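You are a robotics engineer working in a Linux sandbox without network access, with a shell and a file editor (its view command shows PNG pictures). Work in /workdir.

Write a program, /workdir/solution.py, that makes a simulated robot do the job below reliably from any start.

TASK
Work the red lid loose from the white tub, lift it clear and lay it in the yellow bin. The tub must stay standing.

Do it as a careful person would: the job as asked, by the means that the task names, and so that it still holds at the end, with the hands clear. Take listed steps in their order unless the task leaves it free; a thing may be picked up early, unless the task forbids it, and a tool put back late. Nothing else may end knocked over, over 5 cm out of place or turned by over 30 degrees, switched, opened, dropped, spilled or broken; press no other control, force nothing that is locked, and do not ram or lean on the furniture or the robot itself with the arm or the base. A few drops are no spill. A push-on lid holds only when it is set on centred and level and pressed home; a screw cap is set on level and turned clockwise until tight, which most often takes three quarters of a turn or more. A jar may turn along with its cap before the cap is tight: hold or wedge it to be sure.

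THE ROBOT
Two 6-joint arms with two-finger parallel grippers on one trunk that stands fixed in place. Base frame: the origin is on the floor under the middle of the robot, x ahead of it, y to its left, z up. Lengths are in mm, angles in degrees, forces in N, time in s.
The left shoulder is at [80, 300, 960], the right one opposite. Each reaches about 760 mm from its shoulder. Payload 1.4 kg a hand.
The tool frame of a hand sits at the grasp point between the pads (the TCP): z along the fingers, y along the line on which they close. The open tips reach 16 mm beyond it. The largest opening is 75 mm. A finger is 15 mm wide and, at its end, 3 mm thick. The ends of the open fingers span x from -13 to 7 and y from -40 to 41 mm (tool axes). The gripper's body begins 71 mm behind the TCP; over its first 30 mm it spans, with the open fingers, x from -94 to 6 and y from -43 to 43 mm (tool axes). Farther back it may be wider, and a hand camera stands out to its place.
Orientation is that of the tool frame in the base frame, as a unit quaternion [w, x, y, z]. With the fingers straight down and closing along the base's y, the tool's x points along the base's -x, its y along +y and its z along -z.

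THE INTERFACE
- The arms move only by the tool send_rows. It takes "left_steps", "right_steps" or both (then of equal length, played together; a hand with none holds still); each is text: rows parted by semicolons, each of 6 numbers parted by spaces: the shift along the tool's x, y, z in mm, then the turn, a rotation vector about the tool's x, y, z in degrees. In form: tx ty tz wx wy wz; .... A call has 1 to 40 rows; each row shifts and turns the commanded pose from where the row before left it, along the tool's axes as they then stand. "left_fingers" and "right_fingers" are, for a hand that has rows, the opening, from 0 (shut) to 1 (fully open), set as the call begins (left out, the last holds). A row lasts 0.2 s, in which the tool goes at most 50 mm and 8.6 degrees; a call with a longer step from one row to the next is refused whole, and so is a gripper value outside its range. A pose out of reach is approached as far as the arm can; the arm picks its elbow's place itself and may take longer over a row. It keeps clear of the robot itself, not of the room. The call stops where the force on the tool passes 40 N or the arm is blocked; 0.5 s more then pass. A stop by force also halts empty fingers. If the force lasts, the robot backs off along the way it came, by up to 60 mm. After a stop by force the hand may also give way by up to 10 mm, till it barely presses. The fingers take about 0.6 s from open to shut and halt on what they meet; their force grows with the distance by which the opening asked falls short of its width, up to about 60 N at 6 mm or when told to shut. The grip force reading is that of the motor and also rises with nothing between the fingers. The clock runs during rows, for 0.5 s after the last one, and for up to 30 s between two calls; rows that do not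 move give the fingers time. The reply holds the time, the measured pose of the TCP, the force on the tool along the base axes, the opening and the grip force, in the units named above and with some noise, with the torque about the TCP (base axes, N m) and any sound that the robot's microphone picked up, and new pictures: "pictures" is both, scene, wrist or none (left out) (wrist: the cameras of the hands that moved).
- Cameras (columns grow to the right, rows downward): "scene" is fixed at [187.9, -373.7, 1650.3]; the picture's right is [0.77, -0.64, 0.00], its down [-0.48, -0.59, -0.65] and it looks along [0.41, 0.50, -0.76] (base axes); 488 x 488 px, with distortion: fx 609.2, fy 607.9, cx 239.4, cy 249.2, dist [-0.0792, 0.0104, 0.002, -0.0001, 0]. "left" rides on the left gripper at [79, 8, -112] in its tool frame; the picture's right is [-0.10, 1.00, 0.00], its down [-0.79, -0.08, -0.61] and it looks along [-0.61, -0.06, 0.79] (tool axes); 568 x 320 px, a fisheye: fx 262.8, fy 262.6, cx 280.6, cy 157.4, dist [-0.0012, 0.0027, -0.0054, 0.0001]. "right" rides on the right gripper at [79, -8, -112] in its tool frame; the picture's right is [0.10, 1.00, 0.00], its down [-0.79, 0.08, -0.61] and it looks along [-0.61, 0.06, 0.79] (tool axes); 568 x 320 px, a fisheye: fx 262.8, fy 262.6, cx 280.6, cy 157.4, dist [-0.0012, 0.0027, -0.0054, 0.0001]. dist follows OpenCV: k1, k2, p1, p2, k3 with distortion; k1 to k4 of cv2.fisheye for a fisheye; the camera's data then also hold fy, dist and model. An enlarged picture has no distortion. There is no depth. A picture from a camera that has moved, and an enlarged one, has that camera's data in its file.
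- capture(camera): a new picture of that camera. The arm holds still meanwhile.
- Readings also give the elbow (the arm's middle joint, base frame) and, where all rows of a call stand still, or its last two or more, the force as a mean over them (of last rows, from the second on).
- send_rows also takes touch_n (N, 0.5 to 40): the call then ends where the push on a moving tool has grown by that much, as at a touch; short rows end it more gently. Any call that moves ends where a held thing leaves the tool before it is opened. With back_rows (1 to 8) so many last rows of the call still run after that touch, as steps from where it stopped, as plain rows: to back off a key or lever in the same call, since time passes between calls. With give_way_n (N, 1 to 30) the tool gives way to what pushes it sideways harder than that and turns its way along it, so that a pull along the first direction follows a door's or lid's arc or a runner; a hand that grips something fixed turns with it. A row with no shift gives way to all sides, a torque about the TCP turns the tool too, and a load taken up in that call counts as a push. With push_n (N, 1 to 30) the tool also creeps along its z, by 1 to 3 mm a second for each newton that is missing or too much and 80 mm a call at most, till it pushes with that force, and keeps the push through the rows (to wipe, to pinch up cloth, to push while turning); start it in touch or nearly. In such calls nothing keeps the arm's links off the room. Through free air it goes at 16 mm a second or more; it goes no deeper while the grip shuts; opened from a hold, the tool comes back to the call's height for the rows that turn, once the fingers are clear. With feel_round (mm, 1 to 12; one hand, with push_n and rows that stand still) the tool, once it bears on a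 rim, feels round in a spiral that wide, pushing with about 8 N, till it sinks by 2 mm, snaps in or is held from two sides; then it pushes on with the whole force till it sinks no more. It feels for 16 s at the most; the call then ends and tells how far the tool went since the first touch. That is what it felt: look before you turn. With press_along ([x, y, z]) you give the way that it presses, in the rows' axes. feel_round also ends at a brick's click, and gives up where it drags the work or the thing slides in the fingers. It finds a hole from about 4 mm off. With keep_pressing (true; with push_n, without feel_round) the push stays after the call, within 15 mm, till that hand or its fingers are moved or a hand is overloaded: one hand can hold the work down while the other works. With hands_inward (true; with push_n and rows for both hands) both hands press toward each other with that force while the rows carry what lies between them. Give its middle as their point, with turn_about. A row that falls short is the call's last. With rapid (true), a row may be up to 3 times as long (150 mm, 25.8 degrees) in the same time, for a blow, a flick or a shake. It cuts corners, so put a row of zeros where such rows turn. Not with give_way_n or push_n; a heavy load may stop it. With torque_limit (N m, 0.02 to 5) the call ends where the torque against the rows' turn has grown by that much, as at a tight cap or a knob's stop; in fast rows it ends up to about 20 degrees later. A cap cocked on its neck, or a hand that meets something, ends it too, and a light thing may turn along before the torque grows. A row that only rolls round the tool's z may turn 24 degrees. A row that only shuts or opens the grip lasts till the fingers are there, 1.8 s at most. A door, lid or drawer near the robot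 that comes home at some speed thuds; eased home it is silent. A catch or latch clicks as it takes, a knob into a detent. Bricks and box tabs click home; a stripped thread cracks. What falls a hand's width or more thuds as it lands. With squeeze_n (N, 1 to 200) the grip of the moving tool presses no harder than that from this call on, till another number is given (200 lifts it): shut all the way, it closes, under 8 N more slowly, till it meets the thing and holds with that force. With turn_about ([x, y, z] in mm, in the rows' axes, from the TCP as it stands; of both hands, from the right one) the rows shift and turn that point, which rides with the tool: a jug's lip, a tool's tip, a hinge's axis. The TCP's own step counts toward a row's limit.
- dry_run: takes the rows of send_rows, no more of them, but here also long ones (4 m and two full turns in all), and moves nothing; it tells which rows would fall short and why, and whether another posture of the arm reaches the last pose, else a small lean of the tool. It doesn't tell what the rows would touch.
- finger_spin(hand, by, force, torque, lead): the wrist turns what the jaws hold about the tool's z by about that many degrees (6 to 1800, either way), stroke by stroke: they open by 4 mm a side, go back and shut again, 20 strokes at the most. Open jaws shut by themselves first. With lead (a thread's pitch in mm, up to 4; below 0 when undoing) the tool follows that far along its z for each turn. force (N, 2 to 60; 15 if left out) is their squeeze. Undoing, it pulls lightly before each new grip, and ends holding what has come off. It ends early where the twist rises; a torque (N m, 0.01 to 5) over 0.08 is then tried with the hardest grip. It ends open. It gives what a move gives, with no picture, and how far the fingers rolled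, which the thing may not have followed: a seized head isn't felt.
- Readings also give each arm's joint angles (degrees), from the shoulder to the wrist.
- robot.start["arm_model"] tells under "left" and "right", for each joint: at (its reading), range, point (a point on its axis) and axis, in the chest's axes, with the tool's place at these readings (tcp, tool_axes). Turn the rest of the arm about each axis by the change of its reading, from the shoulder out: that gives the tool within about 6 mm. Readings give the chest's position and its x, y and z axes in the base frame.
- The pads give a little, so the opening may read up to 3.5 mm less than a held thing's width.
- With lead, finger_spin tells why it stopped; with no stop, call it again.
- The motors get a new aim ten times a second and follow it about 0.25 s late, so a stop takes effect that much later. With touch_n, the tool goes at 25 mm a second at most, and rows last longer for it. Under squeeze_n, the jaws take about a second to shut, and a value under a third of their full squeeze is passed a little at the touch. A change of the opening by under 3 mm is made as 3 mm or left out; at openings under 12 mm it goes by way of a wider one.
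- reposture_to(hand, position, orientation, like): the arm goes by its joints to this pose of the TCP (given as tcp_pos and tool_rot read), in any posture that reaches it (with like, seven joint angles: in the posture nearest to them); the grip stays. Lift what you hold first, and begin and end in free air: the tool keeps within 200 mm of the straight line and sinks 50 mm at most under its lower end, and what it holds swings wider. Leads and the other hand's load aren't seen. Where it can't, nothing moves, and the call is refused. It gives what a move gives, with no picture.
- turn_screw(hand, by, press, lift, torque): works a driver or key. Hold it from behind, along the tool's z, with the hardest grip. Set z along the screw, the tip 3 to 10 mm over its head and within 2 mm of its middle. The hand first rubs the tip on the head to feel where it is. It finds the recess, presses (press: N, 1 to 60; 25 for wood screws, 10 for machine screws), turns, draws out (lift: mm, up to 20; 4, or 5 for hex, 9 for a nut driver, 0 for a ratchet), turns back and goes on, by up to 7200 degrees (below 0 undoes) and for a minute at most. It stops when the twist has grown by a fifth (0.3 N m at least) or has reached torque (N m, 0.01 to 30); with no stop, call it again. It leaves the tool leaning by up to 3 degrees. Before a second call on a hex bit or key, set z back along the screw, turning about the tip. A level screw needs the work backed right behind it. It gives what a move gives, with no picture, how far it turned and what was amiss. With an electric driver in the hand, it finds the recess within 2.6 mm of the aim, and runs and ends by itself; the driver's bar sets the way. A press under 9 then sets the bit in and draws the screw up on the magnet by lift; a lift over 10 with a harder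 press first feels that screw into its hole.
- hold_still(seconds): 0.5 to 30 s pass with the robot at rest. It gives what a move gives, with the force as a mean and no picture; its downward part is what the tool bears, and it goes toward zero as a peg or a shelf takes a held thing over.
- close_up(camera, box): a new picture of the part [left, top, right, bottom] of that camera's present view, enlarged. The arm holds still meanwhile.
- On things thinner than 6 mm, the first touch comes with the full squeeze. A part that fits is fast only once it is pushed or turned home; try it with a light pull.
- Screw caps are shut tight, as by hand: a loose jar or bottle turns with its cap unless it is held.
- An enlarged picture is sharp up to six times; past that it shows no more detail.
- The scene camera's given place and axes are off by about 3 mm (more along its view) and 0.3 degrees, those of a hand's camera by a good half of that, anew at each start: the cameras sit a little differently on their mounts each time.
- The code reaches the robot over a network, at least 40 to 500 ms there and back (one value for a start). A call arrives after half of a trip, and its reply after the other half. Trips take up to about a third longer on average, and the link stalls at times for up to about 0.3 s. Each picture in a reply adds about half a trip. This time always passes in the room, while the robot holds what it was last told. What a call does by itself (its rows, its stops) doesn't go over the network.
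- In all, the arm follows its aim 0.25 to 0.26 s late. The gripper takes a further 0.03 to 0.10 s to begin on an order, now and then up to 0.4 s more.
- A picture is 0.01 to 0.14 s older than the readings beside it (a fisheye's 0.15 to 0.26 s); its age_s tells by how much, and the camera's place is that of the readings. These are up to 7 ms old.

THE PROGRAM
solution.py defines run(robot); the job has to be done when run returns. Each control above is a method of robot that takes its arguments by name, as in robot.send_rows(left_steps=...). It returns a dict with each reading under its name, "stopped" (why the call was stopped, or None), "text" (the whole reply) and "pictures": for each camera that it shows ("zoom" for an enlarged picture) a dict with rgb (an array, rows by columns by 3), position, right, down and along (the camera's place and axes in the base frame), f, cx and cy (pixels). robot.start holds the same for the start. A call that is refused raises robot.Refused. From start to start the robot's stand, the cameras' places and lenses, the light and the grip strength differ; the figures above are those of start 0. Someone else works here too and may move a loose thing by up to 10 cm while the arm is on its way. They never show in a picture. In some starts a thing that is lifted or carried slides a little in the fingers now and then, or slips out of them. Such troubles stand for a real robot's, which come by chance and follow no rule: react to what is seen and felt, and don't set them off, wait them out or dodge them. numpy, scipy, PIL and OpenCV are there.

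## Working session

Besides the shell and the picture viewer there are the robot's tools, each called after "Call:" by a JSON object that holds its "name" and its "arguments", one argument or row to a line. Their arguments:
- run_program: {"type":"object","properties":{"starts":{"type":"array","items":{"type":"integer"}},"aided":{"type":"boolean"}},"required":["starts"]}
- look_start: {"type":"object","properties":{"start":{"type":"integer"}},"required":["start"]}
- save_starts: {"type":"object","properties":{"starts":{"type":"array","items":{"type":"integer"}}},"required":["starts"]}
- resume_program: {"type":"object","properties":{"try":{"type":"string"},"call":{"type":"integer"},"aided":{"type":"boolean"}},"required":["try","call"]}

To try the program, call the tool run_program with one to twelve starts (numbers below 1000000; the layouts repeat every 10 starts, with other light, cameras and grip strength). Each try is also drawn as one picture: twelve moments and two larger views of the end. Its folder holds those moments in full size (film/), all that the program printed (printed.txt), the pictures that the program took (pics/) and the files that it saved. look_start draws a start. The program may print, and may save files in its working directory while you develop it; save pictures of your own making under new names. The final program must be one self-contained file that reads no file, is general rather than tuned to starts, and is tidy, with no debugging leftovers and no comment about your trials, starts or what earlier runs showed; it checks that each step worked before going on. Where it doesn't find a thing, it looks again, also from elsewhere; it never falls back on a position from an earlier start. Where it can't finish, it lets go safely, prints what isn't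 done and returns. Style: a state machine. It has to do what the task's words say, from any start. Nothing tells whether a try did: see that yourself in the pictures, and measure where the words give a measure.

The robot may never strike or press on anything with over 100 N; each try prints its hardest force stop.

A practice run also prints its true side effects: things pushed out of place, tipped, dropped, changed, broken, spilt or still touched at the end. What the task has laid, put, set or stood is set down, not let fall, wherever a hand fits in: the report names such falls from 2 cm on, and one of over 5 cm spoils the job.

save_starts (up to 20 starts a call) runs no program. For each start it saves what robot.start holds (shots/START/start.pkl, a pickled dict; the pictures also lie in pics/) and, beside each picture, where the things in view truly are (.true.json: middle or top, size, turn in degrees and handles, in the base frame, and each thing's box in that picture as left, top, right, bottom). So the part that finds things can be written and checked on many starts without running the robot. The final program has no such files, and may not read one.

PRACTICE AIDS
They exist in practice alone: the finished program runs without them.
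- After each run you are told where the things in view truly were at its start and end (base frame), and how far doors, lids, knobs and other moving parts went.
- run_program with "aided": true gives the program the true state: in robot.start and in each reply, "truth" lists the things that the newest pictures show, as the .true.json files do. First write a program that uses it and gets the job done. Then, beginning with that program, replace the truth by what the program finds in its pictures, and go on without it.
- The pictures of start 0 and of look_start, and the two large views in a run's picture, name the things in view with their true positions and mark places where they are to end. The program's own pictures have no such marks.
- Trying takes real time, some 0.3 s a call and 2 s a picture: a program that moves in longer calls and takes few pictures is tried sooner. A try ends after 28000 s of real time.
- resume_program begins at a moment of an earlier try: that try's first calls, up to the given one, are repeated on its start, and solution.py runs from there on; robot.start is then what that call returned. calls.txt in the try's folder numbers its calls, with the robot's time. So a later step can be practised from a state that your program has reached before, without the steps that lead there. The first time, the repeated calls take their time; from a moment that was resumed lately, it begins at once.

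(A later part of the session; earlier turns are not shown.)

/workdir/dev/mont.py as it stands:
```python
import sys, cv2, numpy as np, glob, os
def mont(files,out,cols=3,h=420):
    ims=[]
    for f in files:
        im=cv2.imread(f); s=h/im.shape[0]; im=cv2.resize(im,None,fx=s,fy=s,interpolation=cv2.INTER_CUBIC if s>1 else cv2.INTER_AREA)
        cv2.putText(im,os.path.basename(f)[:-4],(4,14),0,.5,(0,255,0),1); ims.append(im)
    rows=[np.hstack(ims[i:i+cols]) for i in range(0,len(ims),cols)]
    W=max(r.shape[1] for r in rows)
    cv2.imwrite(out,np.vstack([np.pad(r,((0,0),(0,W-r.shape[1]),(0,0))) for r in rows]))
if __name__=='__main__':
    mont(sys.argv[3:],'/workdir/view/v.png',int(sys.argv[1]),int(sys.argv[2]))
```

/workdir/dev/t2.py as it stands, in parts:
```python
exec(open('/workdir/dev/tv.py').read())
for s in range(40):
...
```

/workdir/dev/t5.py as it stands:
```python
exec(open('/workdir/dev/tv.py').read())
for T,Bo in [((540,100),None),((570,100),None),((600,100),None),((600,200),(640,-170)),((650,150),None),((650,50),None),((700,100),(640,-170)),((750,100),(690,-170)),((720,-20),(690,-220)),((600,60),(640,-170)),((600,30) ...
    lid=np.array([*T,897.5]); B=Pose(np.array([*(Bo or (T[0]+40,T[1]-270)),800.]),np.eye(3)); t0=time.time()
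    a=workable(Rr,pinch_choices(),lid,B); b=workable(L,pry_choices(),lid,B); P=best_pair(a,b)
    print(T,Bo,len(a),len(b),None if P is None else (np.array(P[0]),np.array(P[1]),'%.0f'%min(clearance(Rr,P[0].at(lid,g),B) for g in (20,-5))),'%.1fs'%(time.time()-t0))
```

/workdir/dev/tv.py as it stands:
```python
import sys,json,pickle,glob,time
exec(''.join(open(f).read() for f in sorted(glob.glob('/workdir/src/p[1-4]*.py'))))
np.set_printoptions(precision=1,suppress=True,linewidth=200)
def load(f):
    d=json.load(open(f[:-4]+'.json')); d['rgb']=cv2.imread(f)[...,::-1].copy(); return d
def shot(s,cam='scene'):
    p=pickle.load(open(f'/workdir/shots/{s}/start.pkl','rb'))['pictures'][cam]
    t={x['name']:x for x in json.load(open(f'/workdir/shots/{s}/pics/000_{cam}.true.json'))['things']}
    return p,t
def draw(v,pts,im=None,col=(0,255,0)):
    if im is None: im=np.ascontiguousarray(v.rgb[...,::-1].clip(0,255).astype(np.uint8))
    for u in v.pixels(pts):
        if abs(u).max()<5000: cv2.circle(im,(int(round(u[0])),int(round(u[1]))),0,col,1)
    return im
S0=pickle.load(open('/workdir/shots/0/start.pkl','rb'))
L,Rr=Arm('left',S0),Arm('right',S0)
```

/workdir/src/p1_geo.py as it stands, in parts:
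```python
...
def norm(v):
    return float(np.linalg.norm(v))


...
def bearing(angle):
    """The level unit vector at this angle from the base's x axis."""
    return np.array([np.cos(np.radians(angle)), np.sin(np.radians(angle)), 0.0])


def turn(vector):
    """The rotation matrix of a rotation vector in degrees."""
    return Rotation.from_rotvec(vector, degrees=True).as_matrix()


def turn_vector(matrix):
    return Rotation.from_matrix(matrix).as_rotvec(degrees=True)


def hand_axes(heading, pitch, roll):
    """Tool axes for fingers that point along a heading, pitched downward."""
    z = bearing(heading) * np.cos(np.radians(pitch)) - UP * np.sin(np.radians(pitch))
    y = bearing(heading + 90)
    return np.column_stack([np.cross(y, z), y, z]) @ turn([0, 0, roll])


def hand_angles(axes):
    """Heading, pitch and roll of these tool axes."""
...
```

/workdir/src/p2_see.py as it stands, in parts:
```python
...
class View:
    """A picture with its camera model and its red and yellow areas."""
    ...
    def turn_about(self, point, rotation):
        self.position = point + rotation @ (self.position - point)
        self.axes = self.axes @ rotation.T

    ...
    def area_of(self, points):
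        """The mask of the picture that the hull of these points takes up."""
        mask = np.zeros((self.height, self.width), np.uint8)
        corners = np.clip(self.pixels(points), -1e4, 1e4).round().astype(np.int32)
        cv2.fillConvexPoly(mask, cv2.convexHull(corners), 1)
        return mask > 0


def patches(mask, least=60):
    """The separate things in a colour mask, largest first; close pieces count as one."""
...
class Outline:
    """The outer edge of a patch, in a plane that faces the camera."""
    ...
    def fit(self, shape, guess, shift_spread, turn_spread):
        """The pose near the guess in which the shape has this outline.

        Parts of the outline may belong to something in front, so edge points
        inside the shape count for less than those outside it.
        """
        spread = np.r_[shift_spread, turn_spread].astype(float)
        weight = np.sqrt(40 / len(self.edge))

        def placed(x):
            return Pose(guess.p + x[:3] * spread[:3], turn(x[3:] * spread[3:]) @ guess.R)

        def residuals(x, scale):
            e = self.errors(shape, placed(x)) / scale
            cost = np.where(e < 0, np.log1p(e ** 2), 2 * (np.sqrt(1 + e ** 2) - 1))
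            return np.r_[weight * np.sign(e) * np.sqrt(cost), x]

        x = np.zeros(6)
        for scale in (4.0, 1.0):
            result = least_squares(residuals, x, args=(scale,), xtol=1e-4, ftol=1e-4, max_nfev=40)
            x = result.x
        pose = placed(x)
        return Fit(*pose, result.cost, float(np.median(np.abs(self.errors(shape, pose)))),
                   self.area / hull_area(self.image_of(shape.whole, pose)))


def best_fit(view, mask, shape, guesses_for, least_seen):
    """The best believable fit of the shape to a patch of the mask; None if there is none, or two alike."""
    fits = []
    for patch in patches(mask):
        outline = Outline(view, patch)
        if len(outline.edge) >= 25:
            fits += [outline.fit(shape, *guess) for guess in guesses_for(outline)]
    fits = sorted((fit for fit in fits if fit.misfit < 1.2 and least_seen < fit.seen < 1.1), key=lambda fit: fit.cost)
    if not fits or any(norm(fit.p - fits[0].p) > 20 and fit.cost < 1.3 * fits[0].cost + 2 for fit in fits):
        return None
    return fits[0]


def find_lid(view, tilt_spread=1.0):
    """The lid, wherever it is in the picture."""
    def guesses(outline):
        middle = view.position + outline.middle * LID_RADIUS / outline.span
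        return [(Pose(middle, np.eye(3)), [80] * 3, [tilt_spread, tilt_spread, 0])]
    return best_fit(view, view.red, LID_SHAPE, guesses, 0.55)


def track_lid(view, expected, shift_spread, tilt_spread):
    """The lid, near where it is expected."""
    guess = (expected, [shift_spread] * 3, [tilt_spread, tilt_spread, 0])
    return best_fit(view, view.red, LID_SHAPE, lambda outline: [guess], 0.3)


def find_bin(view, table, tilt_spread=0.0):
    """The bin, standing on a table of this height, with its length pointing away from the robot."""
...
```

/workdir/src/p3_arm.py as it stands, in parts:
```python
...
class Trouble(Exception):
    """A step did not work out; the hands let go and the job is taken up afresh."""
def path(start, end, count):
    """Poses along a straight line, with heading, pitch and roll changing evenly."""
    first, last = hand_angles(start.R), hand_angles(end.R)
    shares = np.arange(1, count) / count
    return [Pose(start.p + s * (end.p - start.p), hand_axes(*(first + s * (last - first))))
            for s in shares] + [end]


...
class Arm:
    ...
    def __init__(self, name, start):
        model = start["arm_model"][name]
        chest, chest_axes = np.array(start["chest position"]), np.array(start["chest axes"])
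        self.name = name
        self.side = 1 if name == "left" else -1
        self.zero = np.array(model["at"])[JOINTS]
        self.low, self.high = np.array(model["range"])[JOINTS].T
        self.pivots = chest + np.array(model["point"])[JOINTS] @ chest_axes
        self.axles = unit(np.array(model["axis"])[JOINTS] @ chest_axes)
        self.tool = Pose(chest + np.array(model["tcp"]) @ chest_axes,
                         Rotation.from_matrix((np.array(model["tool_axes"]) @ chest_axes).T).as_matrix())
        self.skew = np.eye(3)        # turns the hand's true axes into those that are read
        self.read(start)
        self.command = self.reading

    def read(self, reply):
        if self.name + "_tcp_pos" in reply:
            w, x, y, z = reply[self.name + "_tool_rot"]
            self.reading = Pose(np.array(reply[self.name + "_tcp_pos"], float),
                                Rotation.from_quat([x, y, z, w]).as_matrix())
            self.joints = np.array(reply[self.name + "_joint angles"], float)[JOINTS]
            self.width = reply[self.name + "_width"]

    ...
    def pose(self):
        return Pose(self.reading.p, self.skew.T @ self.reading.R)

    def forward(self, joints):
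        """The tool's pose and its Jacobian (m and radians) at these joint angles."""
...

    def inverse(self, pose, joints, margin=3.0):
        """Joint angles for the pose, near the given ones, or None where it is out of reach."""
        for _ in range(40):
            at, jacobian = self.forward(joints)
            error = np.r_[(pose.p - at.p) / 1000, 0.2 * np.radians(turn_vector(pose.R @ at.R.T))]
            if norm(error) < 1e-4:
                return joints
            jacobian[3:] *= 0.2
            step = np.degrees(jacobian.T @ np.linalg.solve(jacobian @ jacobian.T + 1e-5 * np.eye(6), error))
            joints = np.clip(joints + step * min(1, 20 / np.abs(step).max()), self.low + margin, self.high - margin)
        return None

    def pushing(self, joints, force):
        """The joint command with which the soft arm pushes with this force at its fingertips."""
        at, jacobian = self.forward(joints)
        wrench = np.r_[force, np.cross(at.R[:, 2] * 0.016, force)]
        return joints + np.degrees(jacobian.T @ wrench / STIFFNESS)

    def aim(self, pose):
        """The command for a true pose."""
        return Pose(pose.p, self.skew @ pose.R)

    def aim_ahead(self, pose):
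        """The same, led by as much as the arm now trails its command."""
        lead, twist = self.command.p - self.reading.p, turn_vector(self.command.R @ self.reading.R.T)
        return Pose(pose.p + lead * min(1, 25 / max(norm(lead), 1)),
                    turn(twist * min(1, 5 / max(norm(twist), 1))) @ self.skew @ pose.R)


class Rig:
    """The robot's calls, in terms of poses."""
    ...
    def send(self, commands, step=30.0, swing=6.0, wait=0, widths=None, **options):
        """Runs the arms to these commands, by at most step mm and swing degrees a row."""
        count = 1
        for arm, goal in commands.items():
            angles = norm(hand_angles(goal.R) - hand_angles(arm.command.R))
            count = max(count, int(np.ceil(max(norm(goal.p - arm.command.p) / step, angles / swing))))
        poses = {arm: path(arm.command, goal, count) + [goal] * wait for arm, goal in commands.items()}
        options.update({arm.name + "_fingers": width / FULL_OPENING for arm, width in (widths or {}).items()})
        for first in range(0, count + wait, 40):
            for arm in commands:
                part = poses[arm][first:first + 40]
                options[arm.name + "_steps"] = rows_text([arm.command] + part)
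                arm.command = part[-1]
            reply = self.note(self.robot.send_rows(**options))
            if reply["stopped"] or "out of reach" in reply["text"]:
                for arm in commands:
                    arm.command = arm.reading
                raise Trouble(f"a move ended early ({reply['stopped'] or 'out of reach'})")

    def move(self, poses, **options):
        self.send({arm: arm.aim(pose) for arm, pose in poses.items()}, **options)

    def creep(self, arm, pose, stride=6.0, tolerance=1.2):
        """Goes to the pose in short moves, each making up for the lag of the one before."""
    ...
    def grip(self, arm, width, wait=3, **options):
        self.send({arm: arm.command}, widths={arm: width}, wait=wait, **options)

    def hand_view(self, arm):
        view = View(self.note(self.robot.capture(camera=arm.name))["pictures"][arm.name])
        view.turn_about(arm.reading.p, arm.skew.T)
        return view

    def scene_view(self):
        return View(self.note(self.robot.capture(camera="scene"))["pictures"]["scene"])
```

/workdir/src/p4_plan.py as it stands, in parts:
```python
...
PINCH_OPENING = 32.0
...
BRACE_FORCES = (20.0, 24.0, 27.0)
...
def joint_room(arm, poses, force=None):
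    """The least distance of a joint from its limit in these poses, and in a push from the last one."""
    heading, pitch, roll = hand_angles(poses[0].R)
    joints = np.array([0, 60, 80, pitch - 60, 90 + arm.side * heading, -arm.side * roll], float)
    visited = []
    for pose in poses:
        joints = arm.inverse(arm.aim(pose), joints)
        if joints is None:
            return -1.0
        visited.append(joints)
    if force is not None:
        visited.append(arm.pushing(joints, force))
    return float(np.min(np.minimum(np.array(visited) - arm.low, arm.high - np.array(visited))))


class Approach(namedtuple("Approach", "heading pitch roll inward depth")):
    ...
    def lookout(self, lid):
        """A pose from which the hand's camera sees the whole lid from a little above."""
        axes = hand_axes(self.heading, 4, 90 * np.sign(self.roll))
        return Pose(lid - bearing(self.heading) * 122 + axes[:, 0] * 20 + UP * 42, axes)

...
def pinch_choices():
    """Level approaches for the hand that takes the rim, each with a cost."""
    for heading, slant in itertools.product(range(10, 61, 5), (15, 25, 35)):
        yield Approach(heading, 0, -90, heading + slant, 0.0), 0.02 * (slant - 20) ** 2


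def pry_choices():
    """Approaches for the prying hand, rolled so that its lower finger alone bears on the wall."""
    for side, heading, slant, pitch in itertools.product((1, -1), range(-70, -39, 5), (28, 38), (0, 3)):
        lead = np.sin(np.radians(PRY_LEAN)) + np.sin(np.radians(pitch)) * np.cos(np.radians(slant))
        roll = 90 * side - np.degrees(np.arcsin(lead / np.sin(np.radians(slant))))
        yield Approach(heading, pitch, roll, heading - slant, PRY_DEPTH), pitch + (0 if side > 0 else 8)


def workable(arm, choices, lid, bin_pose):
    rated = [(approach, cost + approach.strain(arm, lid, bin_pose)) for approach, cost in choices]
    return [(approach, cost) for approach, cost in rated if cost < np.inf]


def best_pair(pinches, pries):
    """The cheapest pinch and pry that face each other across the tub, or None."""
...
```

```bash
cd /workdir/src; python3 - <<'EOF'
s=open('p3_arm.py').read()
s=s.replace("self.skew = np.eye(3)        # turns the hand's true axes into those that are read","self.skew = np.eye(3)        # the axes that are read, in the hand's true axes")
s=s.replace("self.skew.T @ self.reading.R)","self.reading.R @ self.skew.T)")
s=s.replace("return Pose(pose.p, self.skew @ pose.R)","return Pose(pose.p, pose.R @ self.skew)")
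s=s.replace("@ self.skew @ pose.R)","@ pose.R @ self.skew)")
s=s.replace("view.turn_about(arm.reading.p, arm.skew.T)","view.turn_about(arm.reading.p, arm.pose.R @ arm.reading.R.T)")
a=s.index('    def inverse'); b=s.index('    def pushing')
s=s[:a]+'''    def inverse(self, pose, joints):
        """The joint angles that come nearest to the pose from the given ones, and whether they reach it."""
        low, high = self.low + 1, self.high - 1
        for _ in range(30):
            at, jacobian = self.forward(joints)
            error = np.r_[(pose.p - at.p) / 1000, 0.1 * np.radians(turn_vector(pose.R @ at.R.T))]
            if norm(error) < 1e-4:
                return joints, True
            jacobian[3:] *= 0.1
            step = np.linalg.lstsq(jacobian, error, rcond=1e-3)[0]
            jacobian[:, ((joints <= low) & (step < 0)) | ((joints >= high) & (step > 0))] = 0
            step = np.degrees(np.linalg.solve(jacobian.T @ jacobian + 2e-5 * np.eye(6), jacobian.T @ error))
            joints = np.clip(joints + step * min(1, 20 / max(np.abs(step).max(), 1)), low, high)
        return joints, False

    def within_reach(self, poses):
        """The poses, with each one that is out of reach replaced by the nearest that is not."""
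        joints, reachable = self.joints, []
        for pose in poses:
            joints, reached = self.inverse(pose, joints)
            reachable.append(pose if reached else self.forward(joints)[0])
        return reachable

'''+s[b:]
s=s.replace("poses = {arm: path(arm.command, goal, count) + [goal] * wait for arm, goal in commands.items()}",
"poses = {arm: arm.within_reach(path(arm.command, goal, count)) for arm, goal in commands.items()}\n        poses = {arm: line + line[-1:] * wait for arm, line in poses.items()}")
s=s.replace('''    def hand_view(self, arm):''','''    def brace(self, rests, forces):
        """Makes each arm push with its force from its rest (joint angles and pose)."""
        commands = {}
        for arm, (joints, rest) in rests.items():
            slack, taut = arm.forward(joints)[0], arm.forward(arm.pushing(joints, forces[arm]))[0]
            commands[arm] = Pose(rest.p + taut.p - slack.p, taut.R @ slack.R.T @ rest.R)
        self.send(commands, step=5, swing=1.8, wait=1)

    def hand_view(self, arm):''')
open('p3_arm.py','w').write(s)
s=open('p4_plan.py').read()
s=s.replace('''        joints = arm.inverse(arm.aim(pose), joints)
        if joints is None:''','''        joints, reached = arm.inverse(arm.aim(pose), joints)
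        if not reached:''')
open('p4_plan.py','w').write(s)
EOF
cat > p5_job.py <<'EOF'

# ----------------------------------------------------------------- the job

LAY_PITCH, TIP_PITCH, LAST_TILT = 38.0, 60.0, 12.0
LAY_REACH = 88.0                     # from the bin's middle to where the lid's far edge lands
# Hand positions (x, distance to the side, z) and pitches from which to look over the table.
VIEWPOINTS = ((400, 300, 970, 90), (400, 380, 1040, 60), (330, 180, 1040, 60), (300, 430, 980, 90))


def shade(view, area):
    """The colours of an area, without their brightness."""
    colours = view.rgb[area]
    return colours / (colours.sum(axis=1, keepdims=True) + 1)


class Job:
    """The states of the job; each one returns the next, or None when there is no more to do."""

    def __init__(self, robot):
        self.rig = Rig(robot)
        self.left, self.right = self.rig.arms
        self.table = None            # its height
        self.lid = None              # its middle
        self.bin = None
        self.pinch = self.pry = None
        self.held = None             # the lid's middle in the right hand's axes
        self.tries = 0
        self.done = False

    # -- looking

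    def park(self, viewpoint):
        x, y, z, pitch = viewpoint
        self.rig.move({arm: Pose(np.array([x, arm.side * y, z], float),
                                 hand_axes(-arm.side * (90 - pitch), pitch, 0)) for arm in self.rig.arms})

    def sight_lid(self, arm):
        """Finds the level lid with a hand's camera, and learns from it how that hand truly leans."""
        fit = find_lid(self.rig.hand_view(arm), 4)
        if fit is None:
            raise Trouble(f"the {arm.name} camera does not see the lid")
        hand = arm.pose
        arm.skew = hand.R.T @ fit.R @ arm.reading.R
        return hand.p + fit.R.T @ (fit.p - hand.p)

    def follow_lid(self, arm, expected, spread):
        fit = track_lid(self.rig.hand_view(arm), Pose(expected, np.eye(3)), spread, 0.7)
        if fit is None or norm(fit.p - expected) > 15:
            raise Trouble("the lid is not where it was")
        return fit.p

    def tub_foot(self, lid):
        """The colours that the left camera sees where the tub's foot stands."""
        view = self.rig.hand_view(self.left)
        toward = view.position - lid
        facing = np.degrees(np.arctan2(toward[1], toward[0]))
        points = [lid + bearing(facing + angle) * TUB_FOOT_RADIUS + UP * (height - LID_HEIGHT)
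                  for angle in (-25, 0, 25) for height in (10, 24)]
        return shade(view, view.area_of(np.array(points)))

    # -- states

    def survey(self):
        for viewpoint in VIEWPOINTS:
            self.park(viewpoint)
            view = self.rig.scene_view()
            lid = find_lid(view)
            if lid is None:
                continue
            self.table = self.table or lid.p[2] - LID_HEIGHT
            self.lid, self.bin = lid.p, find_bin(view, self.table)
            if self.bin:
                return self.stage
        raise Trouble("the lid or the bin is not to be seen")

    def plan(self):
        pair = best_pair(workable(self.right, pinch_choices(), self.lid, self.bin),
                         workable(self.left, pry_choices(), self.lid, self.bin))
        if pair is None:
            raise Trouble("the hands cannot get at the tub from both sides")
        self.pinch, self.pry = pair

    def stage(self):
        self.plan()
        lookouts = {self.right: self.pinch.lookout(self.lid), self.left: self.pry.lookout(self.lid)}
        self.rig.move({arm: Pose(pose.p + [-30, arm.side * 20, 50], hand_axes(*hand_angles(pose.R) * [0.7, 7, 0.9]))
                       for arm, pose in lookouts.items()}, widths={self.right: PINCH_OPENING, self.left: 0})
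        self.rig.move(lookouts, step=20, wait=1)
        return self.take_rim

    def take_rim(self):
        rig, arm = self.rig, self.right
        self.sight_lid(self.left)
        lid = self.sight_lid(arm)
        if norm(lid - self.lid) > 30:
            raise Trouble("the tub has moved")
        self.bin = self.bin._replace(p=self.bin.p + lid - self.lid)
        self.lid = lid
        self.plan()
        rig.move({arm: self.pinch.lookout(lid), self.left: self.pry.lookout(lid)}, step=15, wait=1)
        lid = self.sight_lid(arm)
        rig.creep(arm, self.pinch.at(lid, 20), stride=30, tolerance=3)
        lid = self.follow_lid(arm, lid, 5)
        rig.creep(arm, self.pinch.at(lid, -4))
        lid = self.follow_lid(arm, lid + bearing(self.pinch.inward) * 4, 5)
        rig.grip(arm, 0, wait=5, squeeze_n=200)
        if not 7 < arm.width < 13.5:
            raise Trouble("the fingers missed the rim")
        self.lid = self.follow_lid(arm, lid, 5)
        self.held = arm.pose.R.T @ (self.lid - arm.pose.p)
        return self.pry_loose

    def pry_loose(self):
        rig, left, right = self.rig, self.left, self.right
        rig.move({left: self.pry.lookout(self.lid)}, step=15, wait=1, widths={left: 0})
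        lid = self.sight_lid(left)
        foot = self.tub_foot(lid)
        rig.creep(left, self.pry.at(lid, 22), stride=30, tolerance=3)
        lid = self.follow_lid(left, lid, 3)
        rig.creep(left, self.pry.at(lid, 0))
        rests = {arm: (arm.joints, arm.reading) for arm in rig.arms}
        across = bearing((self.pinch.inward + self.pry.inward + 180) / 2)
        force = BRACE_FORCES[min(self.tries, len(BRACE_FORCES) - 1)]
        rig.popped = False
        for share in (0.25, 0.6, 1.0):
            rig.brace(rests, {left: -across * force * share, right: (across * force - UP * 4) * share})
        width = 8
        while width < 38 and not rig.popped:
            width += 4
            rig.grip(left, width, wait=1)
        if rig.popped:
            rig.grip(left, width + 6, wait=1)
        rig.send({left: rests[left][1], right: Pose(rests[right][1].p + UP * 6 * rig.popped, rests[right][1].R)},
                 step=5, swing=1.8)
        rig.move({left: self.pry.at(lid, 22)}, step=8)
        rig.move({left: self.pry.lookout(lid)}, step=15, wait=1, widths={left: 0})
        self.tries += 1
        if not rig.popped:
            if self.tries >= 4:
                raise Trouble("the lid does not come loose")
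            return self.pry_loose
        start = right.pose
        rig.creep(right, Pose(start.p + UP * 40, start.R), stride=14, tolerance=4)
        now = self.tub_foot(lid)
        if np.mean(np.linalg.norm(now - np.median(foot, axis=0), axis=1) < 0.04) < 0.5:
            rig.creep(right, start, stride=14)
            return self.pry_loose
        return self.carry

    def laying(self, height, pitch=LAY_PITCH):
        """The hand's pose in which the held lid's far edge is this high over the bin's floor."""
        along = self.bin.R[:, 0]
        axes = hand_axes(np.degrees(np.arctan2(along[1], along[0])), pitch, -90)
        edge = self.bin.p + along * LAY_REACH + UP * (BIN_FLOOR + height)
        return Pose(edge - axes @ (self.held + [0, LID_THICKNESS / 2, LID_RADIUS]), axes)

    def carry(self):
        rig, arm = self.rig, self.right
        start = arm.pose
        rig.move({arm: Pose(start.p + UP * 25, start.R)}, step=15)
        rig.move({arm: self.laying(105)}, step=20, swing=4, wait=1)
        return self.lay

    def lay(self):
        rig, arm = self.rig, self.right
        seen = find_bin(rig.hand_view(arm), self.bin.p[2], 1.0)
        other = find_bin(rig.scene_view(), self.table)
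        self.bin = Pose(seen.p, turn([0, 0, turn_vector(seen.R)[2]]))
        rig.creep(arm, self.laying(60), stride=25, tolerance=3)
        rig.creep(arm, self.laying(-2), stride=12, tolerance=2)
        down = self.laying(0)
        along = self.bin.R[:, 0]
        heading = hand_angles(down.R)[0]
        chord = self.held[2] + LID_RADIUS - 10
        far_edge = down.p + down.R @ [0, LID_THICKNESS / 2, self.held[2] + LID_RADIUS]
        for share in (0.25, 0.5, 0.75, 1.0):
            tilt = np.radians(LAY_PITCH + share * (LAST_TILT - LAY_PITCH))
            axes = hand_axes(heading, LAY_PITCH + share * (TIP_PITCH - LAY_PITCH), -90)
            width, depth = 12 + share * 18, 6 + share * 8
            near_edge = far_edge + chord * (UP * np.sin(tilt) - along * np.cos(tilt))
            pose = Pose(near_edge - axes @ [0, width / 2, 16 - depth], axes)
            rig.send({arm: arm.aim_ahead(pose)}, step=4, swing=1.5, widths={arm: width})
        rig.move({arm: Pose(pose.p - pose.R[:, 2] * 30, pose.R)}, step=5)
        rig.move({arm: Pose(pose.p - pose.R[:, 2] * 60 + UP * 80, pose.R)}, step=20)
        self.done = True


def run(robot):
    job = Job(robot)
    state = job.survey
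    while state:
        state = state()
EOF
cat > /workdir/dev/tail.py <<'EOF'


# ======== DEV ONLY ========
import pickle,inspect
np.set_printoptions(precision=1,suppress=True,linewidth=200)
class Spy:
    def __init__(s,r):
        s.r=r; s.start=dict(r.start); s.Refused=r.Refused; s.n=0; s.truth={}; s.o=''; s.cam={}
        if 'arm_model' not in s.start:
            z=pickle.load(open('/workdir/shots/0/start.pkl','rb'))
            for k in('arm_model','chest position','chest axes'): s.start.setdefault(k,z[k])
        s.tr(r.start)
    def tr(s,rep):
        tr=rep.get('truth')
        if not tr: return
        for t in (tr['things'] if isinstance(tr,dict) else tr): s.truth[t['name']]=t
        o=''
        for k in('stock tub','stock tub lid','dispatch bin'):
            t=s.truth.get(k)
            if t: o+=f" {k[-3:]} {np.array(t['centre'],int)} t{t.get('tilt')} y{t.get('yaw'):.0f}"
        if o!=s.o: print('           T',o)
        s.o=o
    def __getattr__(s,name):
        def call(**kw):
            rep=getattr(s.r,name)(**kw); s.n+=1
            who=[f.function for f in inspect.stack()[1:6] if f.function not in('send','call','run','_run','<module>')][:2]
            if name=='send_rows':
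                for a in JOB.rig.arms:
                    h=a.name
                    if h+'_steps' in kw:
                        a.read(rep)
                        print(f"[{s.n}] {rep['t']:.0f}s {'<'.join(who)} {h[0]} p{a.pose.p} a{hand_angles(a.pose.R)} e{a.reading.p-a.command.p} F{np.array(rep[h+'_force'])} w{a.width} g{rep[h+'_gripper_force']:.0f}")
            else: print(f"[{s.n}] {name} {kw} {'<'.join(who)}")
            if rep.get('stopped'): print('     STOP',rep['stopped'])
            for l in rep['text'].split('\n'):
                if l.startswith('heard') or 'reach' in l or 'left the' in l or 'slip' in l: print('     |',l[:300])
            s.tr(rep)
            return rep
        return call
def _wrap(name):
    f=globals()[name]
    def g(*a,**k):
        r=f(*a,**k)
        print('        ',name,'None' if r is None else f"{r.p} rot{turn_vector(r.R)} cost {r.cost:.1f} mis {r.misfit:.2f} seen {r.seen:.2f}")
        return r
    globals()[name]=g
for _n in('find_lid','track_lid','find_bin'): _wrap(_n)
_plan=Job.plan
def _p(s):
    _plan(s); print('   PLAN',np.array(s.pinch),np.array(s.pry),'skew',turn_vector(s.right.skew),turn_vector(s.left.skew))
Job.plan=_p
_init=Job.__init__
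def _i(s,r):
    global JOB
    JOB=s; _init(s,r)
Job.__init__=_i
_run=run
def run(robot):
    _run(Spy(robot))
EOF
cat > /workdir/dev/build.sh <<'EOF'
#!/bin/bash
cd /workdir
if [ "$1" = final ]; then cat src/p[1-9]*.py > solution.py; else cat src/p[1-9]*.py dev/tail.py "$@" > solution.py; fi
python3 -m py_compile solution.py && wc -l solution.py
EOF
chmod +x /workdir/dev/build.sh; /workdir/dev/build.sh; python3 /workdir/dev/t5.py | head -6
```

```text
783 solution.py
(540, 100) None 24 22 (array([ 25.,   0., -90.,  60.,   0.]), array([-60. ,   3. ,  71.3, -98. ,  19. ]), '22') 0.3s
(570, 100) None 27 34 (array([ 50.,   0., -90.,  75.,   0.]), array([-55. ,   3. ,  71.3, -93. ,  19. ]), '10') 0.3s
(600, 100) None 27 44 (array([ 50.,   0., -90.,  75.,   0.]), array([-55. ,   0. ,  75.3, -93. ,  19. ]), '10') 0.3s
(600, 200) (640, -170) 33 25 (array([ 60.,   0., -90.,  85.,   0.]), array([-45. ,   3. ,  71.3, -83. ,  19. ]), '31') 0.3s
(650, 150) None 27 40 (array([ 50.,   0., -90.,  75.,   0.]), array([-50. ,   0. ,  75.3, -88. ,  19. ]), '10') 0.3s
(650, 50) None 27 53 (array([ 50.,   0., -90.,  75.,   0.]), array([-60. ,   0. ,  75.3, -98. ,  19. ]), '10') 0.2s
```

Call:
{"name": "run_program", "arguments": {
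  "starts": [0],
  "aided": true
}}

```text
start 0: the program crashed; ended at 32 s after 28 calls; force stops 0; side effects: stock tub/cap is still touched; picture: runs/010_start0/film.png
truly, at the start (base frame, mm): stock tub middle [600.0, 100.0, 850.0], turned 90.0 degrees; dispatch bin middle [640.0, -170.0, 840.0], turned 90.0 degrees; stock tub lid middle [600.0, 100.0, 898.0], turned 90.0 degrees; cut lining piece middle [659.0, 411.0, 800.0], its own corners [[805.0, 264.0, 800.0], [786.0, 564.0, 800.0], [523.0, 554.0, 800.0], [541.0, 254.0, 800.0]], 100% lying open; top thread cupboard drawer middle [621.0, 350.0, 630.0], slid to 0.0 (shut 0.0, open 308.0); impulse sealer cord middle [698.0, -552.0, 895.0]
truly, at the end (base frame, mm): stock tub middle [600.0, 104.0, 851.0], turned 89.0 degrees; stock tub lid middle [601.0, 104.0, 898.0], turned 89.0 degrees; dispatch bin middle [640.0, -170.0, 840.0], turned 90.0 degrees; cut lining piece middle [659.0, 411.0, 800.0], its own corners [[805.0, 264.0, 800.0], [786.0, 564.0, 800.0], [523.0, 554.0, 800.0], [541.0, 254.0, 800.0]], 100% lying open; top thread cupboard drawer middle [621.0, 350.0, 630.0], slid to 0.0 (shut 0.0, open 308.0)
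truly, parts that move: top thread cupboard drawer slides from 0 (shut) to 308 (open) mm: 0 at the start, 0 to 0 on the way, 0 at the end
y90 lid [600 101 898] t0 y90 bin [ 640 -170  840] t0 y90
[16] 21s creep<take_rim r p[575.   23.1 902.3] a[ 49.8   0.3 -90.1] e[-0.9 -1.1  0.2] F[-2.5 -1.5  2.1] w32.2 g0
           T  tub [600 102 850] t0 y90 lid [600 102 898] t0 y90 bin [ 640 -170  840] t0 y90
[17] 22s creep<take_rim r p[575.7  22.6 903.1] a[ 49.8   0.2 -90.2] e[-0.3 -1.2 -1.1] F[-1.  -0.9  0.8] w32.2 g0
[18] 23s creep<take_rim r p[575.5  22.8 903.2] a[ 50.    0.1 -90. ] e[ 0.2 -1.  -2.2] F[-0.3 -0.5  0.8] w32.2 g0
           T  tub [600 103 850] t0 y90 lid [600 103 898] t0 y90 bin [ 640 -170  840] t0 y90
[19] capture {'camera': 'right'} hand_view<follow_lid
         track_lid [596.4  97.8 906.1] rot[ 0.  -0.5  0. ] cost 5.0 mis 0.32 seen 1.02
[20] 25s grip<take_rim r p[575.2  23.3 904.4] a[ 50.   -0.1 -90.1] e[-0.1 -0.5 -1. ] F[-0.3 -0.8  0.2] w9.9 g60
           T  tub [601 104 850] t0 y89 lid [601 104 898] t0 y89 bin [ 640 -170  840] t0 y90
[21] capture {'camera': 'right'} hand_view<follow_lid
         track_lid [596.9  98.3 906.1] rot[ 0.6 -0.2  0. ] cost 15.4 mis 0.70 seen 1.05
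[22] 27s move<pry_loose l p[544.8 209.3 942.2] a[-55.    4.4  89.1] e[ 1.5 -0.4 -5.9] F[ 3.9 -0.7 -2.6] w0.0 g46
[23] capture {'camera': 'left'} hand_view<sight_lid
         find_lid [597.2 108.7 903.2] rot[-0.1  0.7  0. ] cost 9.4 mis 0.57 seen 0.99
[24] capture {'camera': 'left'} hand_view<tub_foot
[25] 29s creep<pry_loose l p[558.7 210.3 927.6] a[-54.8   2.6  85.7] e[-1.7  0.6 -1. ] F[-3.6  0.3  3.4] w0.0 g46
           T  tub [600 104 851] t0 y89 lid [601 104 898] t0 y89 bin [ 640 -170  840] t0 y90
[26] 30s creep<pry_loose l p[579.3 209.2 905.4] a[-55.1   1.4  80.2] e[-1.4  0.5  1.2] F[-3.6  0.5  3.2] w0.0 g46
[27] 32s creep<pry_loose l p[596.  209.6 883.6] a[-54.9  -0.2  75.5] e[-1.5  0.8  1.1] F[-2.9 -0.5  2.4] w0.0 g46
[28] capture {'camera': 'left'} hand_view<follow_lid
         track_lid None
Traceback (most recent call last):
  File "solution.py", line 783, in run
    _run(Spy(robot))
    ~~~~^^^^^^^^^^^^
  File "solution.py", line 724, in run
    state = state()
  File "solution.py", line 651, in pry_loose
    lid = self.follow_lid(left, lid, 3)
  File "solution.py", line 581, in follow_lid
    raise Trouble("the lid is not where it was")
<run_path>.Trouble: the lid is not where it was
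```

```bash
cd /workdir; head -50 runs/010_start0/printed.txt | cut -c1-200; python3 dev/mont.py 3 360 runs/010_start0/pics/0[0-9][1-9]_{right,left}.png runs/010_start0/pics/0[1-9]0_{right,left}.png 2>/dev/null || python3 dev/mont.py 3 360 $(ls runs/010_start0/pics/*_{right,left}.png | grep -v 000_)
```

```text
           T  tub [600 100 850] t0 y90 lid [600 100 898] t0 y90 bin [ 640 -170  840] t0 y90
[1] 1s move<park l p[398.2 297.9 963. ] a[ 0.  89.2  0.3] e[-1.8 -2.1 -7. ] F[-5.3 -0.9 -3.8] w75.0 g0
[1] 1s move<park r p[ 399.5 -300.3  964.9] a[ 0.  89.1 -0.3] e[-0.5 -0.3 -5.1] F[-4.5  0.6 -3.2] w75.0 g0
[2] capture {'camera': 'scene'} scene_view<survey
         find_lid [589.4  96.9 905. ] rot[-0.4  0.7  0. ] cost 2.4 mis 0.28 seen 0.99
         find_bin [ 629.4 -172.1  807.1] rot[0.  0.  0.2] cost 1.5 mis 0.15 seen 0.73
   PLAN [ 50.   0. -90.  75.   0.] [-60.    0.   75.3 -98.   19. ] skew [0. 0. 0.] [0. 0. 0.]
[3] 7s move<stage l p[ 516.6  232.8 1001.7] a[-41.7  28.   81.5] e[0.9 0.3 4.7] F[ 0.3 -0.8  3.2] w0.0 g46
[3] 7s move<stage r p[ 496.8  -32.4 1002.4] a[ 34.8  27.9 -80.7] e[ 0.5 -3.   5.4] F[0.2 0.4 2.4] w32.2 g0
[4] 9s move<stage l p[545.6 212.  948.8] a[-60.1   4.1  90.3] e[-0.1 -0.5  1.8] F[-3.5 -0.9  2.4] w0.0 g46
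[4] 9s move<stage r p[524.8 -10.4 948.2] a[ 49.9   4.3 -89.6] e[-1.5 -1.   1.2] F[-2.9 -0.3  3.5] w32.2 g0
[5] capture {'camera': 'left'} hand_view<sight_lid
         find_lid [596.5 103.8 900.6] rot[-0.4  1.3  0. ] cost 5.8 mis 0.43 seen 0.99
[6] capture {'camera': 'right'} hand_view<sight_lid
         find_lid [598.   98.  909.3] rot[3.6 1.8 0. ] cost 4.0 mis 0.31 seen 0.97
   PLAN [ 50.   0. -90.  75.   0.] [-55.    0.   75.3 -93.   19. ] skew [ 1.6 -0.3  3.7] [ 0.3 -0.1 -1.3]
[7] 11s move<take_rim l p[546.5 208.2 940.3] a[-55.2   4.5  89.1] e[ 0.8  1.4 -6.6] F[ 3.   0.4 -2.8] w0.0 g46
[7] 11s move<take_rim r p[534.1 -11.8 947.6] a[ 50.    4.4 -90.3] e[-2.1 -0.9  0.7] F[-3.3 -1.1  1.7] w32.2 g0
[8] capture {'camera': 'right'} hand_view<sight_lid
         find_lid [599.4  96.7 904.6] rot[0.3 0.2 0. ] cost 6.1 mis 0.42 seen 0.96
[9] 13s creep<take_rim r p[551.3  -4.2 926.5] a[ 49.6   2.1 -90.5] e[-3.2  0.2  1.3] F[-4.   0.1  2.5] w32.2 g0
[10] 14s creep<take_rim r p[571.7   0.3 905.3] a[ 50.3   0.2 -89.9] e[-2.3 -0.7  2.4] F[-3.3 -1.7  3.1] w32.2 g0
[11] capture {'camera': 'right'} hand_view<follow_lid
         track_lid [597.6  94.8 904.3] rot[-0.4 -0.4  0. ] cost 4.8 mis 0.35 seen 1.03
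[12] 16s creep<take_rim r p[573.8   4.7 905.7] a[ 50.4  -0.3 -89.8] e[-1.1 -1.9  3.1] F[-4.7 -3.2  4.4] w32.2 g0
[13] 17s creep<take_rim r p[572.9  12.1 905.9] a[ 50.2  -0.4 -89.7] e[-1.6 -1.2  4.2] F[-2.8 -2.   1.9] w32.2 g0
[14] 18s creep<take_rim r p[575.7  16.9 905.6] a[ 50.4  -0.1 -89.8] e[-0.1 -1.4  5.2] F[-2.7 -2.   1.7] w32.2 g0
[15] 20s creep<take_rim r p[574.4  22.6 901.3] a[ 49.6   0.5 -89.9] e[-0.8 -1.5  2.2] F[-3.9 -3.4  2.9] w32.2 g0
           T  tub [600 101 850] t0 y90 lid [600 101 898] t0 y90 bin [ 640 -170  840] t0 y90
[16] 21s creep<take_rim r p[575.   23.1 902.3] a[ 49.8   0.3 -90.1] e[-0.9 -1.1  0.2] F[-2.5 -1.5  2.1] w32.2 g0
           T  tub [600 102 850] t0 y90 lid [600 102 898] t0 y90 bin [ 640 -170  840] t0 y90
[17] 22s creep<take_rim r p[575.7  22.6 903.1] a[ 49.8   0.2 -90.2] e[-0.3 -1.2 -1.1] F[-1.  -0.9  0.8] w32.2 g0
[18] 23s creep<take_rim r p[575.5  22.8 903.2] a[ 50.    0.1 -90. ] e[ 0.2 -1.  -2.2] F[-0.3 -0.5  0.8] w32.2 g0
           T  tub [600 103 850] t0 y90 lid [600 103 898] t0 y90 bin [ 640 -170  840] t0 y90
[19] capture {'camera': 'right'} hand_view<follow_lid
         track_lid [596.4  97.8 906.1] rot[ 0.  -0.5  0. ] cost 5.0 mis 0.32 seen 1.02
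[20] 25s grip<take_rim r p[575.2  23.3 904.4] a[ 50.   -0.1 -90.1] e[-0.1 -0.5 -1. ] F[-0.3 -0.8  0.2] w9.9 g60
           T  tub [601 104 850] t0 y89 lid [601 104 898] t0 y89 bin [ 640 -170  840] t0 y90
[21] capture {'camera': 'right'} hand_view<follow_lid
         track_lid [596.9  98.3 906.1] rot[ 0.6 -0.2  0. ] cost 15.4 mis 0.70 seen 1.05
[22] 27s move<pry_loose l p[544.8 209.3 942.2] a[-55.    4.4  89.1] e[ 1.5 -0.4 -5.9] F[ 3.9 -0.7 -2.6] w0.0 g46
[23] capture {'camera': 'left'} hand_view<sight_lid
         find_lid [597.2 108.7 903.2] rot[-0.1  0.7  0. ] cost 9.4 mis 0.57 seen 0.99
[24] capture {'camera': 'left'} hand_view<tub_foot
[25] 29s creep<pry_loose l p[558.7 210.3 927.6] a[-54.8   2.6  85.7] e[-1.7  0.6 -1. ] F[-3.6  0.3  3.4] w0.0 g46
           T  tub [600 104 851] t0 y89 lid [601 104 898] t0 y89 bin [ 640 -170  840] t0 y90
[26] 30s creep<pry_loose l p[579.3 209.2 905.4] a[-55.1   1.4  80.2] e[-1.4  0.5  1.2] F[-3.6  0.5  3.2] w0.0 g46
[27] 32s creep<pry_loose l p[596.  209.6 883.6] a[-54.9  -0.2  75.5] e[-1.5  0.8  1.1] F[-2.9 -0.5  2.4] w0.0 g46
[28] capture {'camera': 'left'} hand_view<follow_lid
         track_lid None
```

View /workdir/view/v.png

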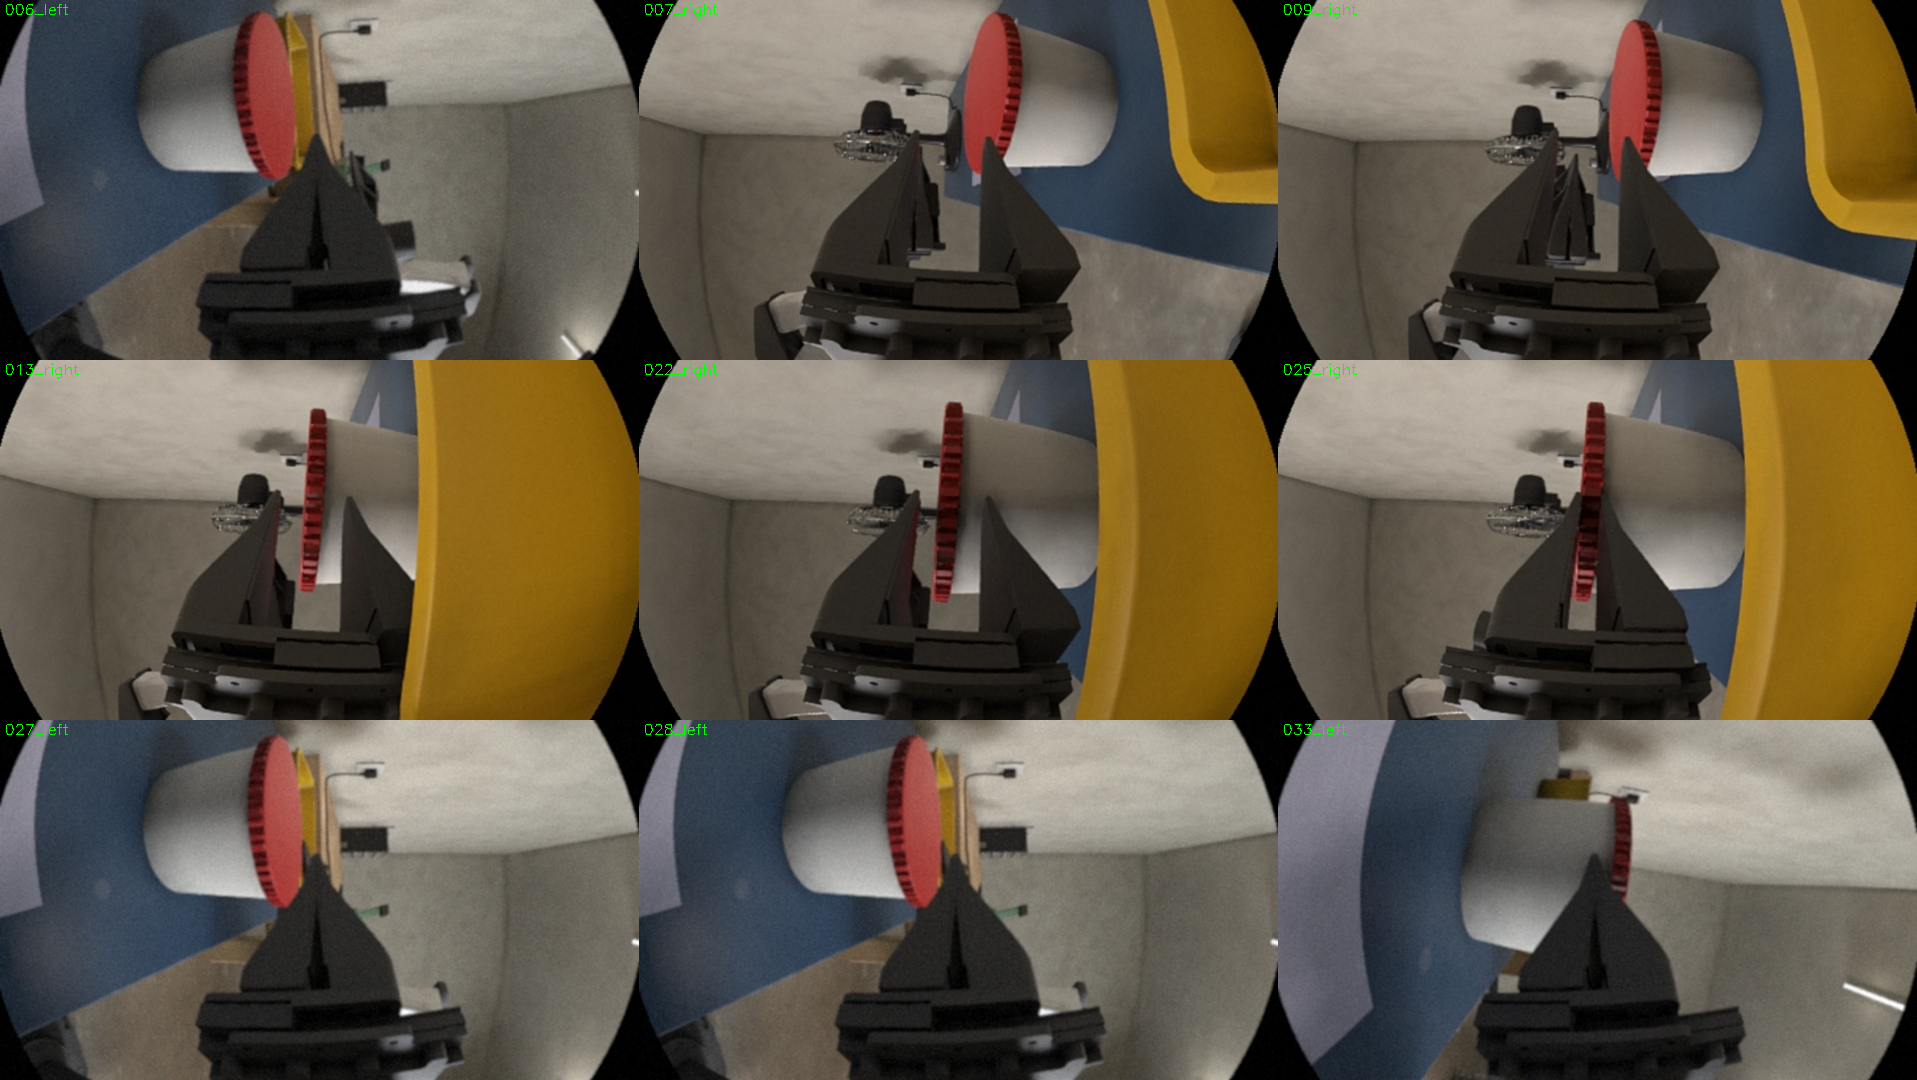

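```bash
cd /workdir; wc -l src/*; cat > dev/t6.py <<'EOF'
exec(open('/workdir/dev/tv.py').read())
v=View(load('/workdir/runs/010_start0/pics/033_left.png'))
v.turn_about(np.array([596,209.6,883.6]),turn([0.5,-2,0]))
o=Outline(v,patches(v.red)[0])
for d in ([0,0,0],[0,0,3],[0,0,-3],[3,3,0]):
    F=o.fit(LID_SHAPE,Pose(np.array([597,108,901.])+d,np.eye(3)),[3]*3,[.7,.7,0]); print(F.p,turn_vector(F.R),F[2:],len(o.edge))
im=draw(v,F.p+LID_EDGES@F.R.T); cv2.imwrite('/workdir/view/v.png',cv2.resize(im[20:220,180:380],None,fx=4,fy=4))
EOF
python3 dev/t6.py
```

```text
   75 src/p1_geo.py
  177 src/p2_see.py
  172 src/p3_arm.py
  108 src/p4_plan.py
  192 src/p5_job.py
  724 total
[596.  107.4 900.2] [-0.1 -0.1  0. ] (np.float64(37.68031054098634), 0.5605793793297309, 0.22743760740536945) 145
[596.1 107.  900.5] [-0.3  0.   0. ] (np.float64(38.39686996265345), 0.5457020036157729, 0.2302889988793446) 145
[595.9 107.9 899.9] [ 0.  -0.2  0. ] (np.float64(37.86381894311716), 0.593213617188951, 0.22463695385544627) 145
[595.5 109.3 899.8] [-0.1 -0.1  0. ] (np.float64(38.9700379408322), 0.5502653729478197, 0.22391083442246484) 145
```

View /workdir/view/v.png

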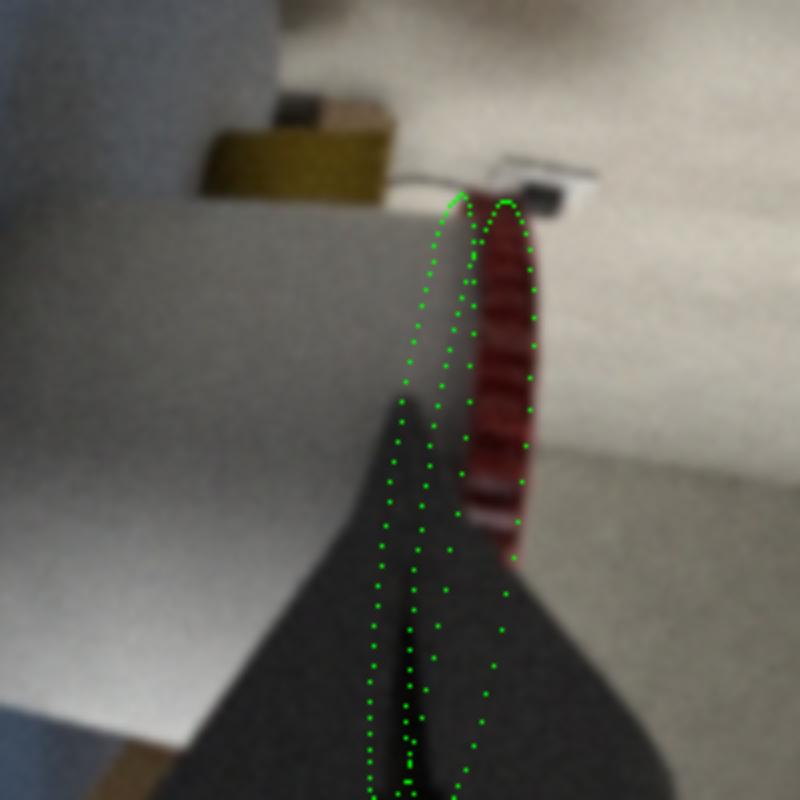

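```bash
cd /workdir/src; sed -i 's/lambda outline: \[guess\], 0.3)/lambda outline: [guess], 0.12)/; s/float(np.median(np.abs(self.errors(shape, pose))))/float(np.percentile(np.abs(self.errors(shape, pose)), 35))/; s/fit.misfit < 1.2 and/fit.misfit < 1.0 and/' p2_see.py; ../dev/build.sh
```

```text
783 solution.py
```

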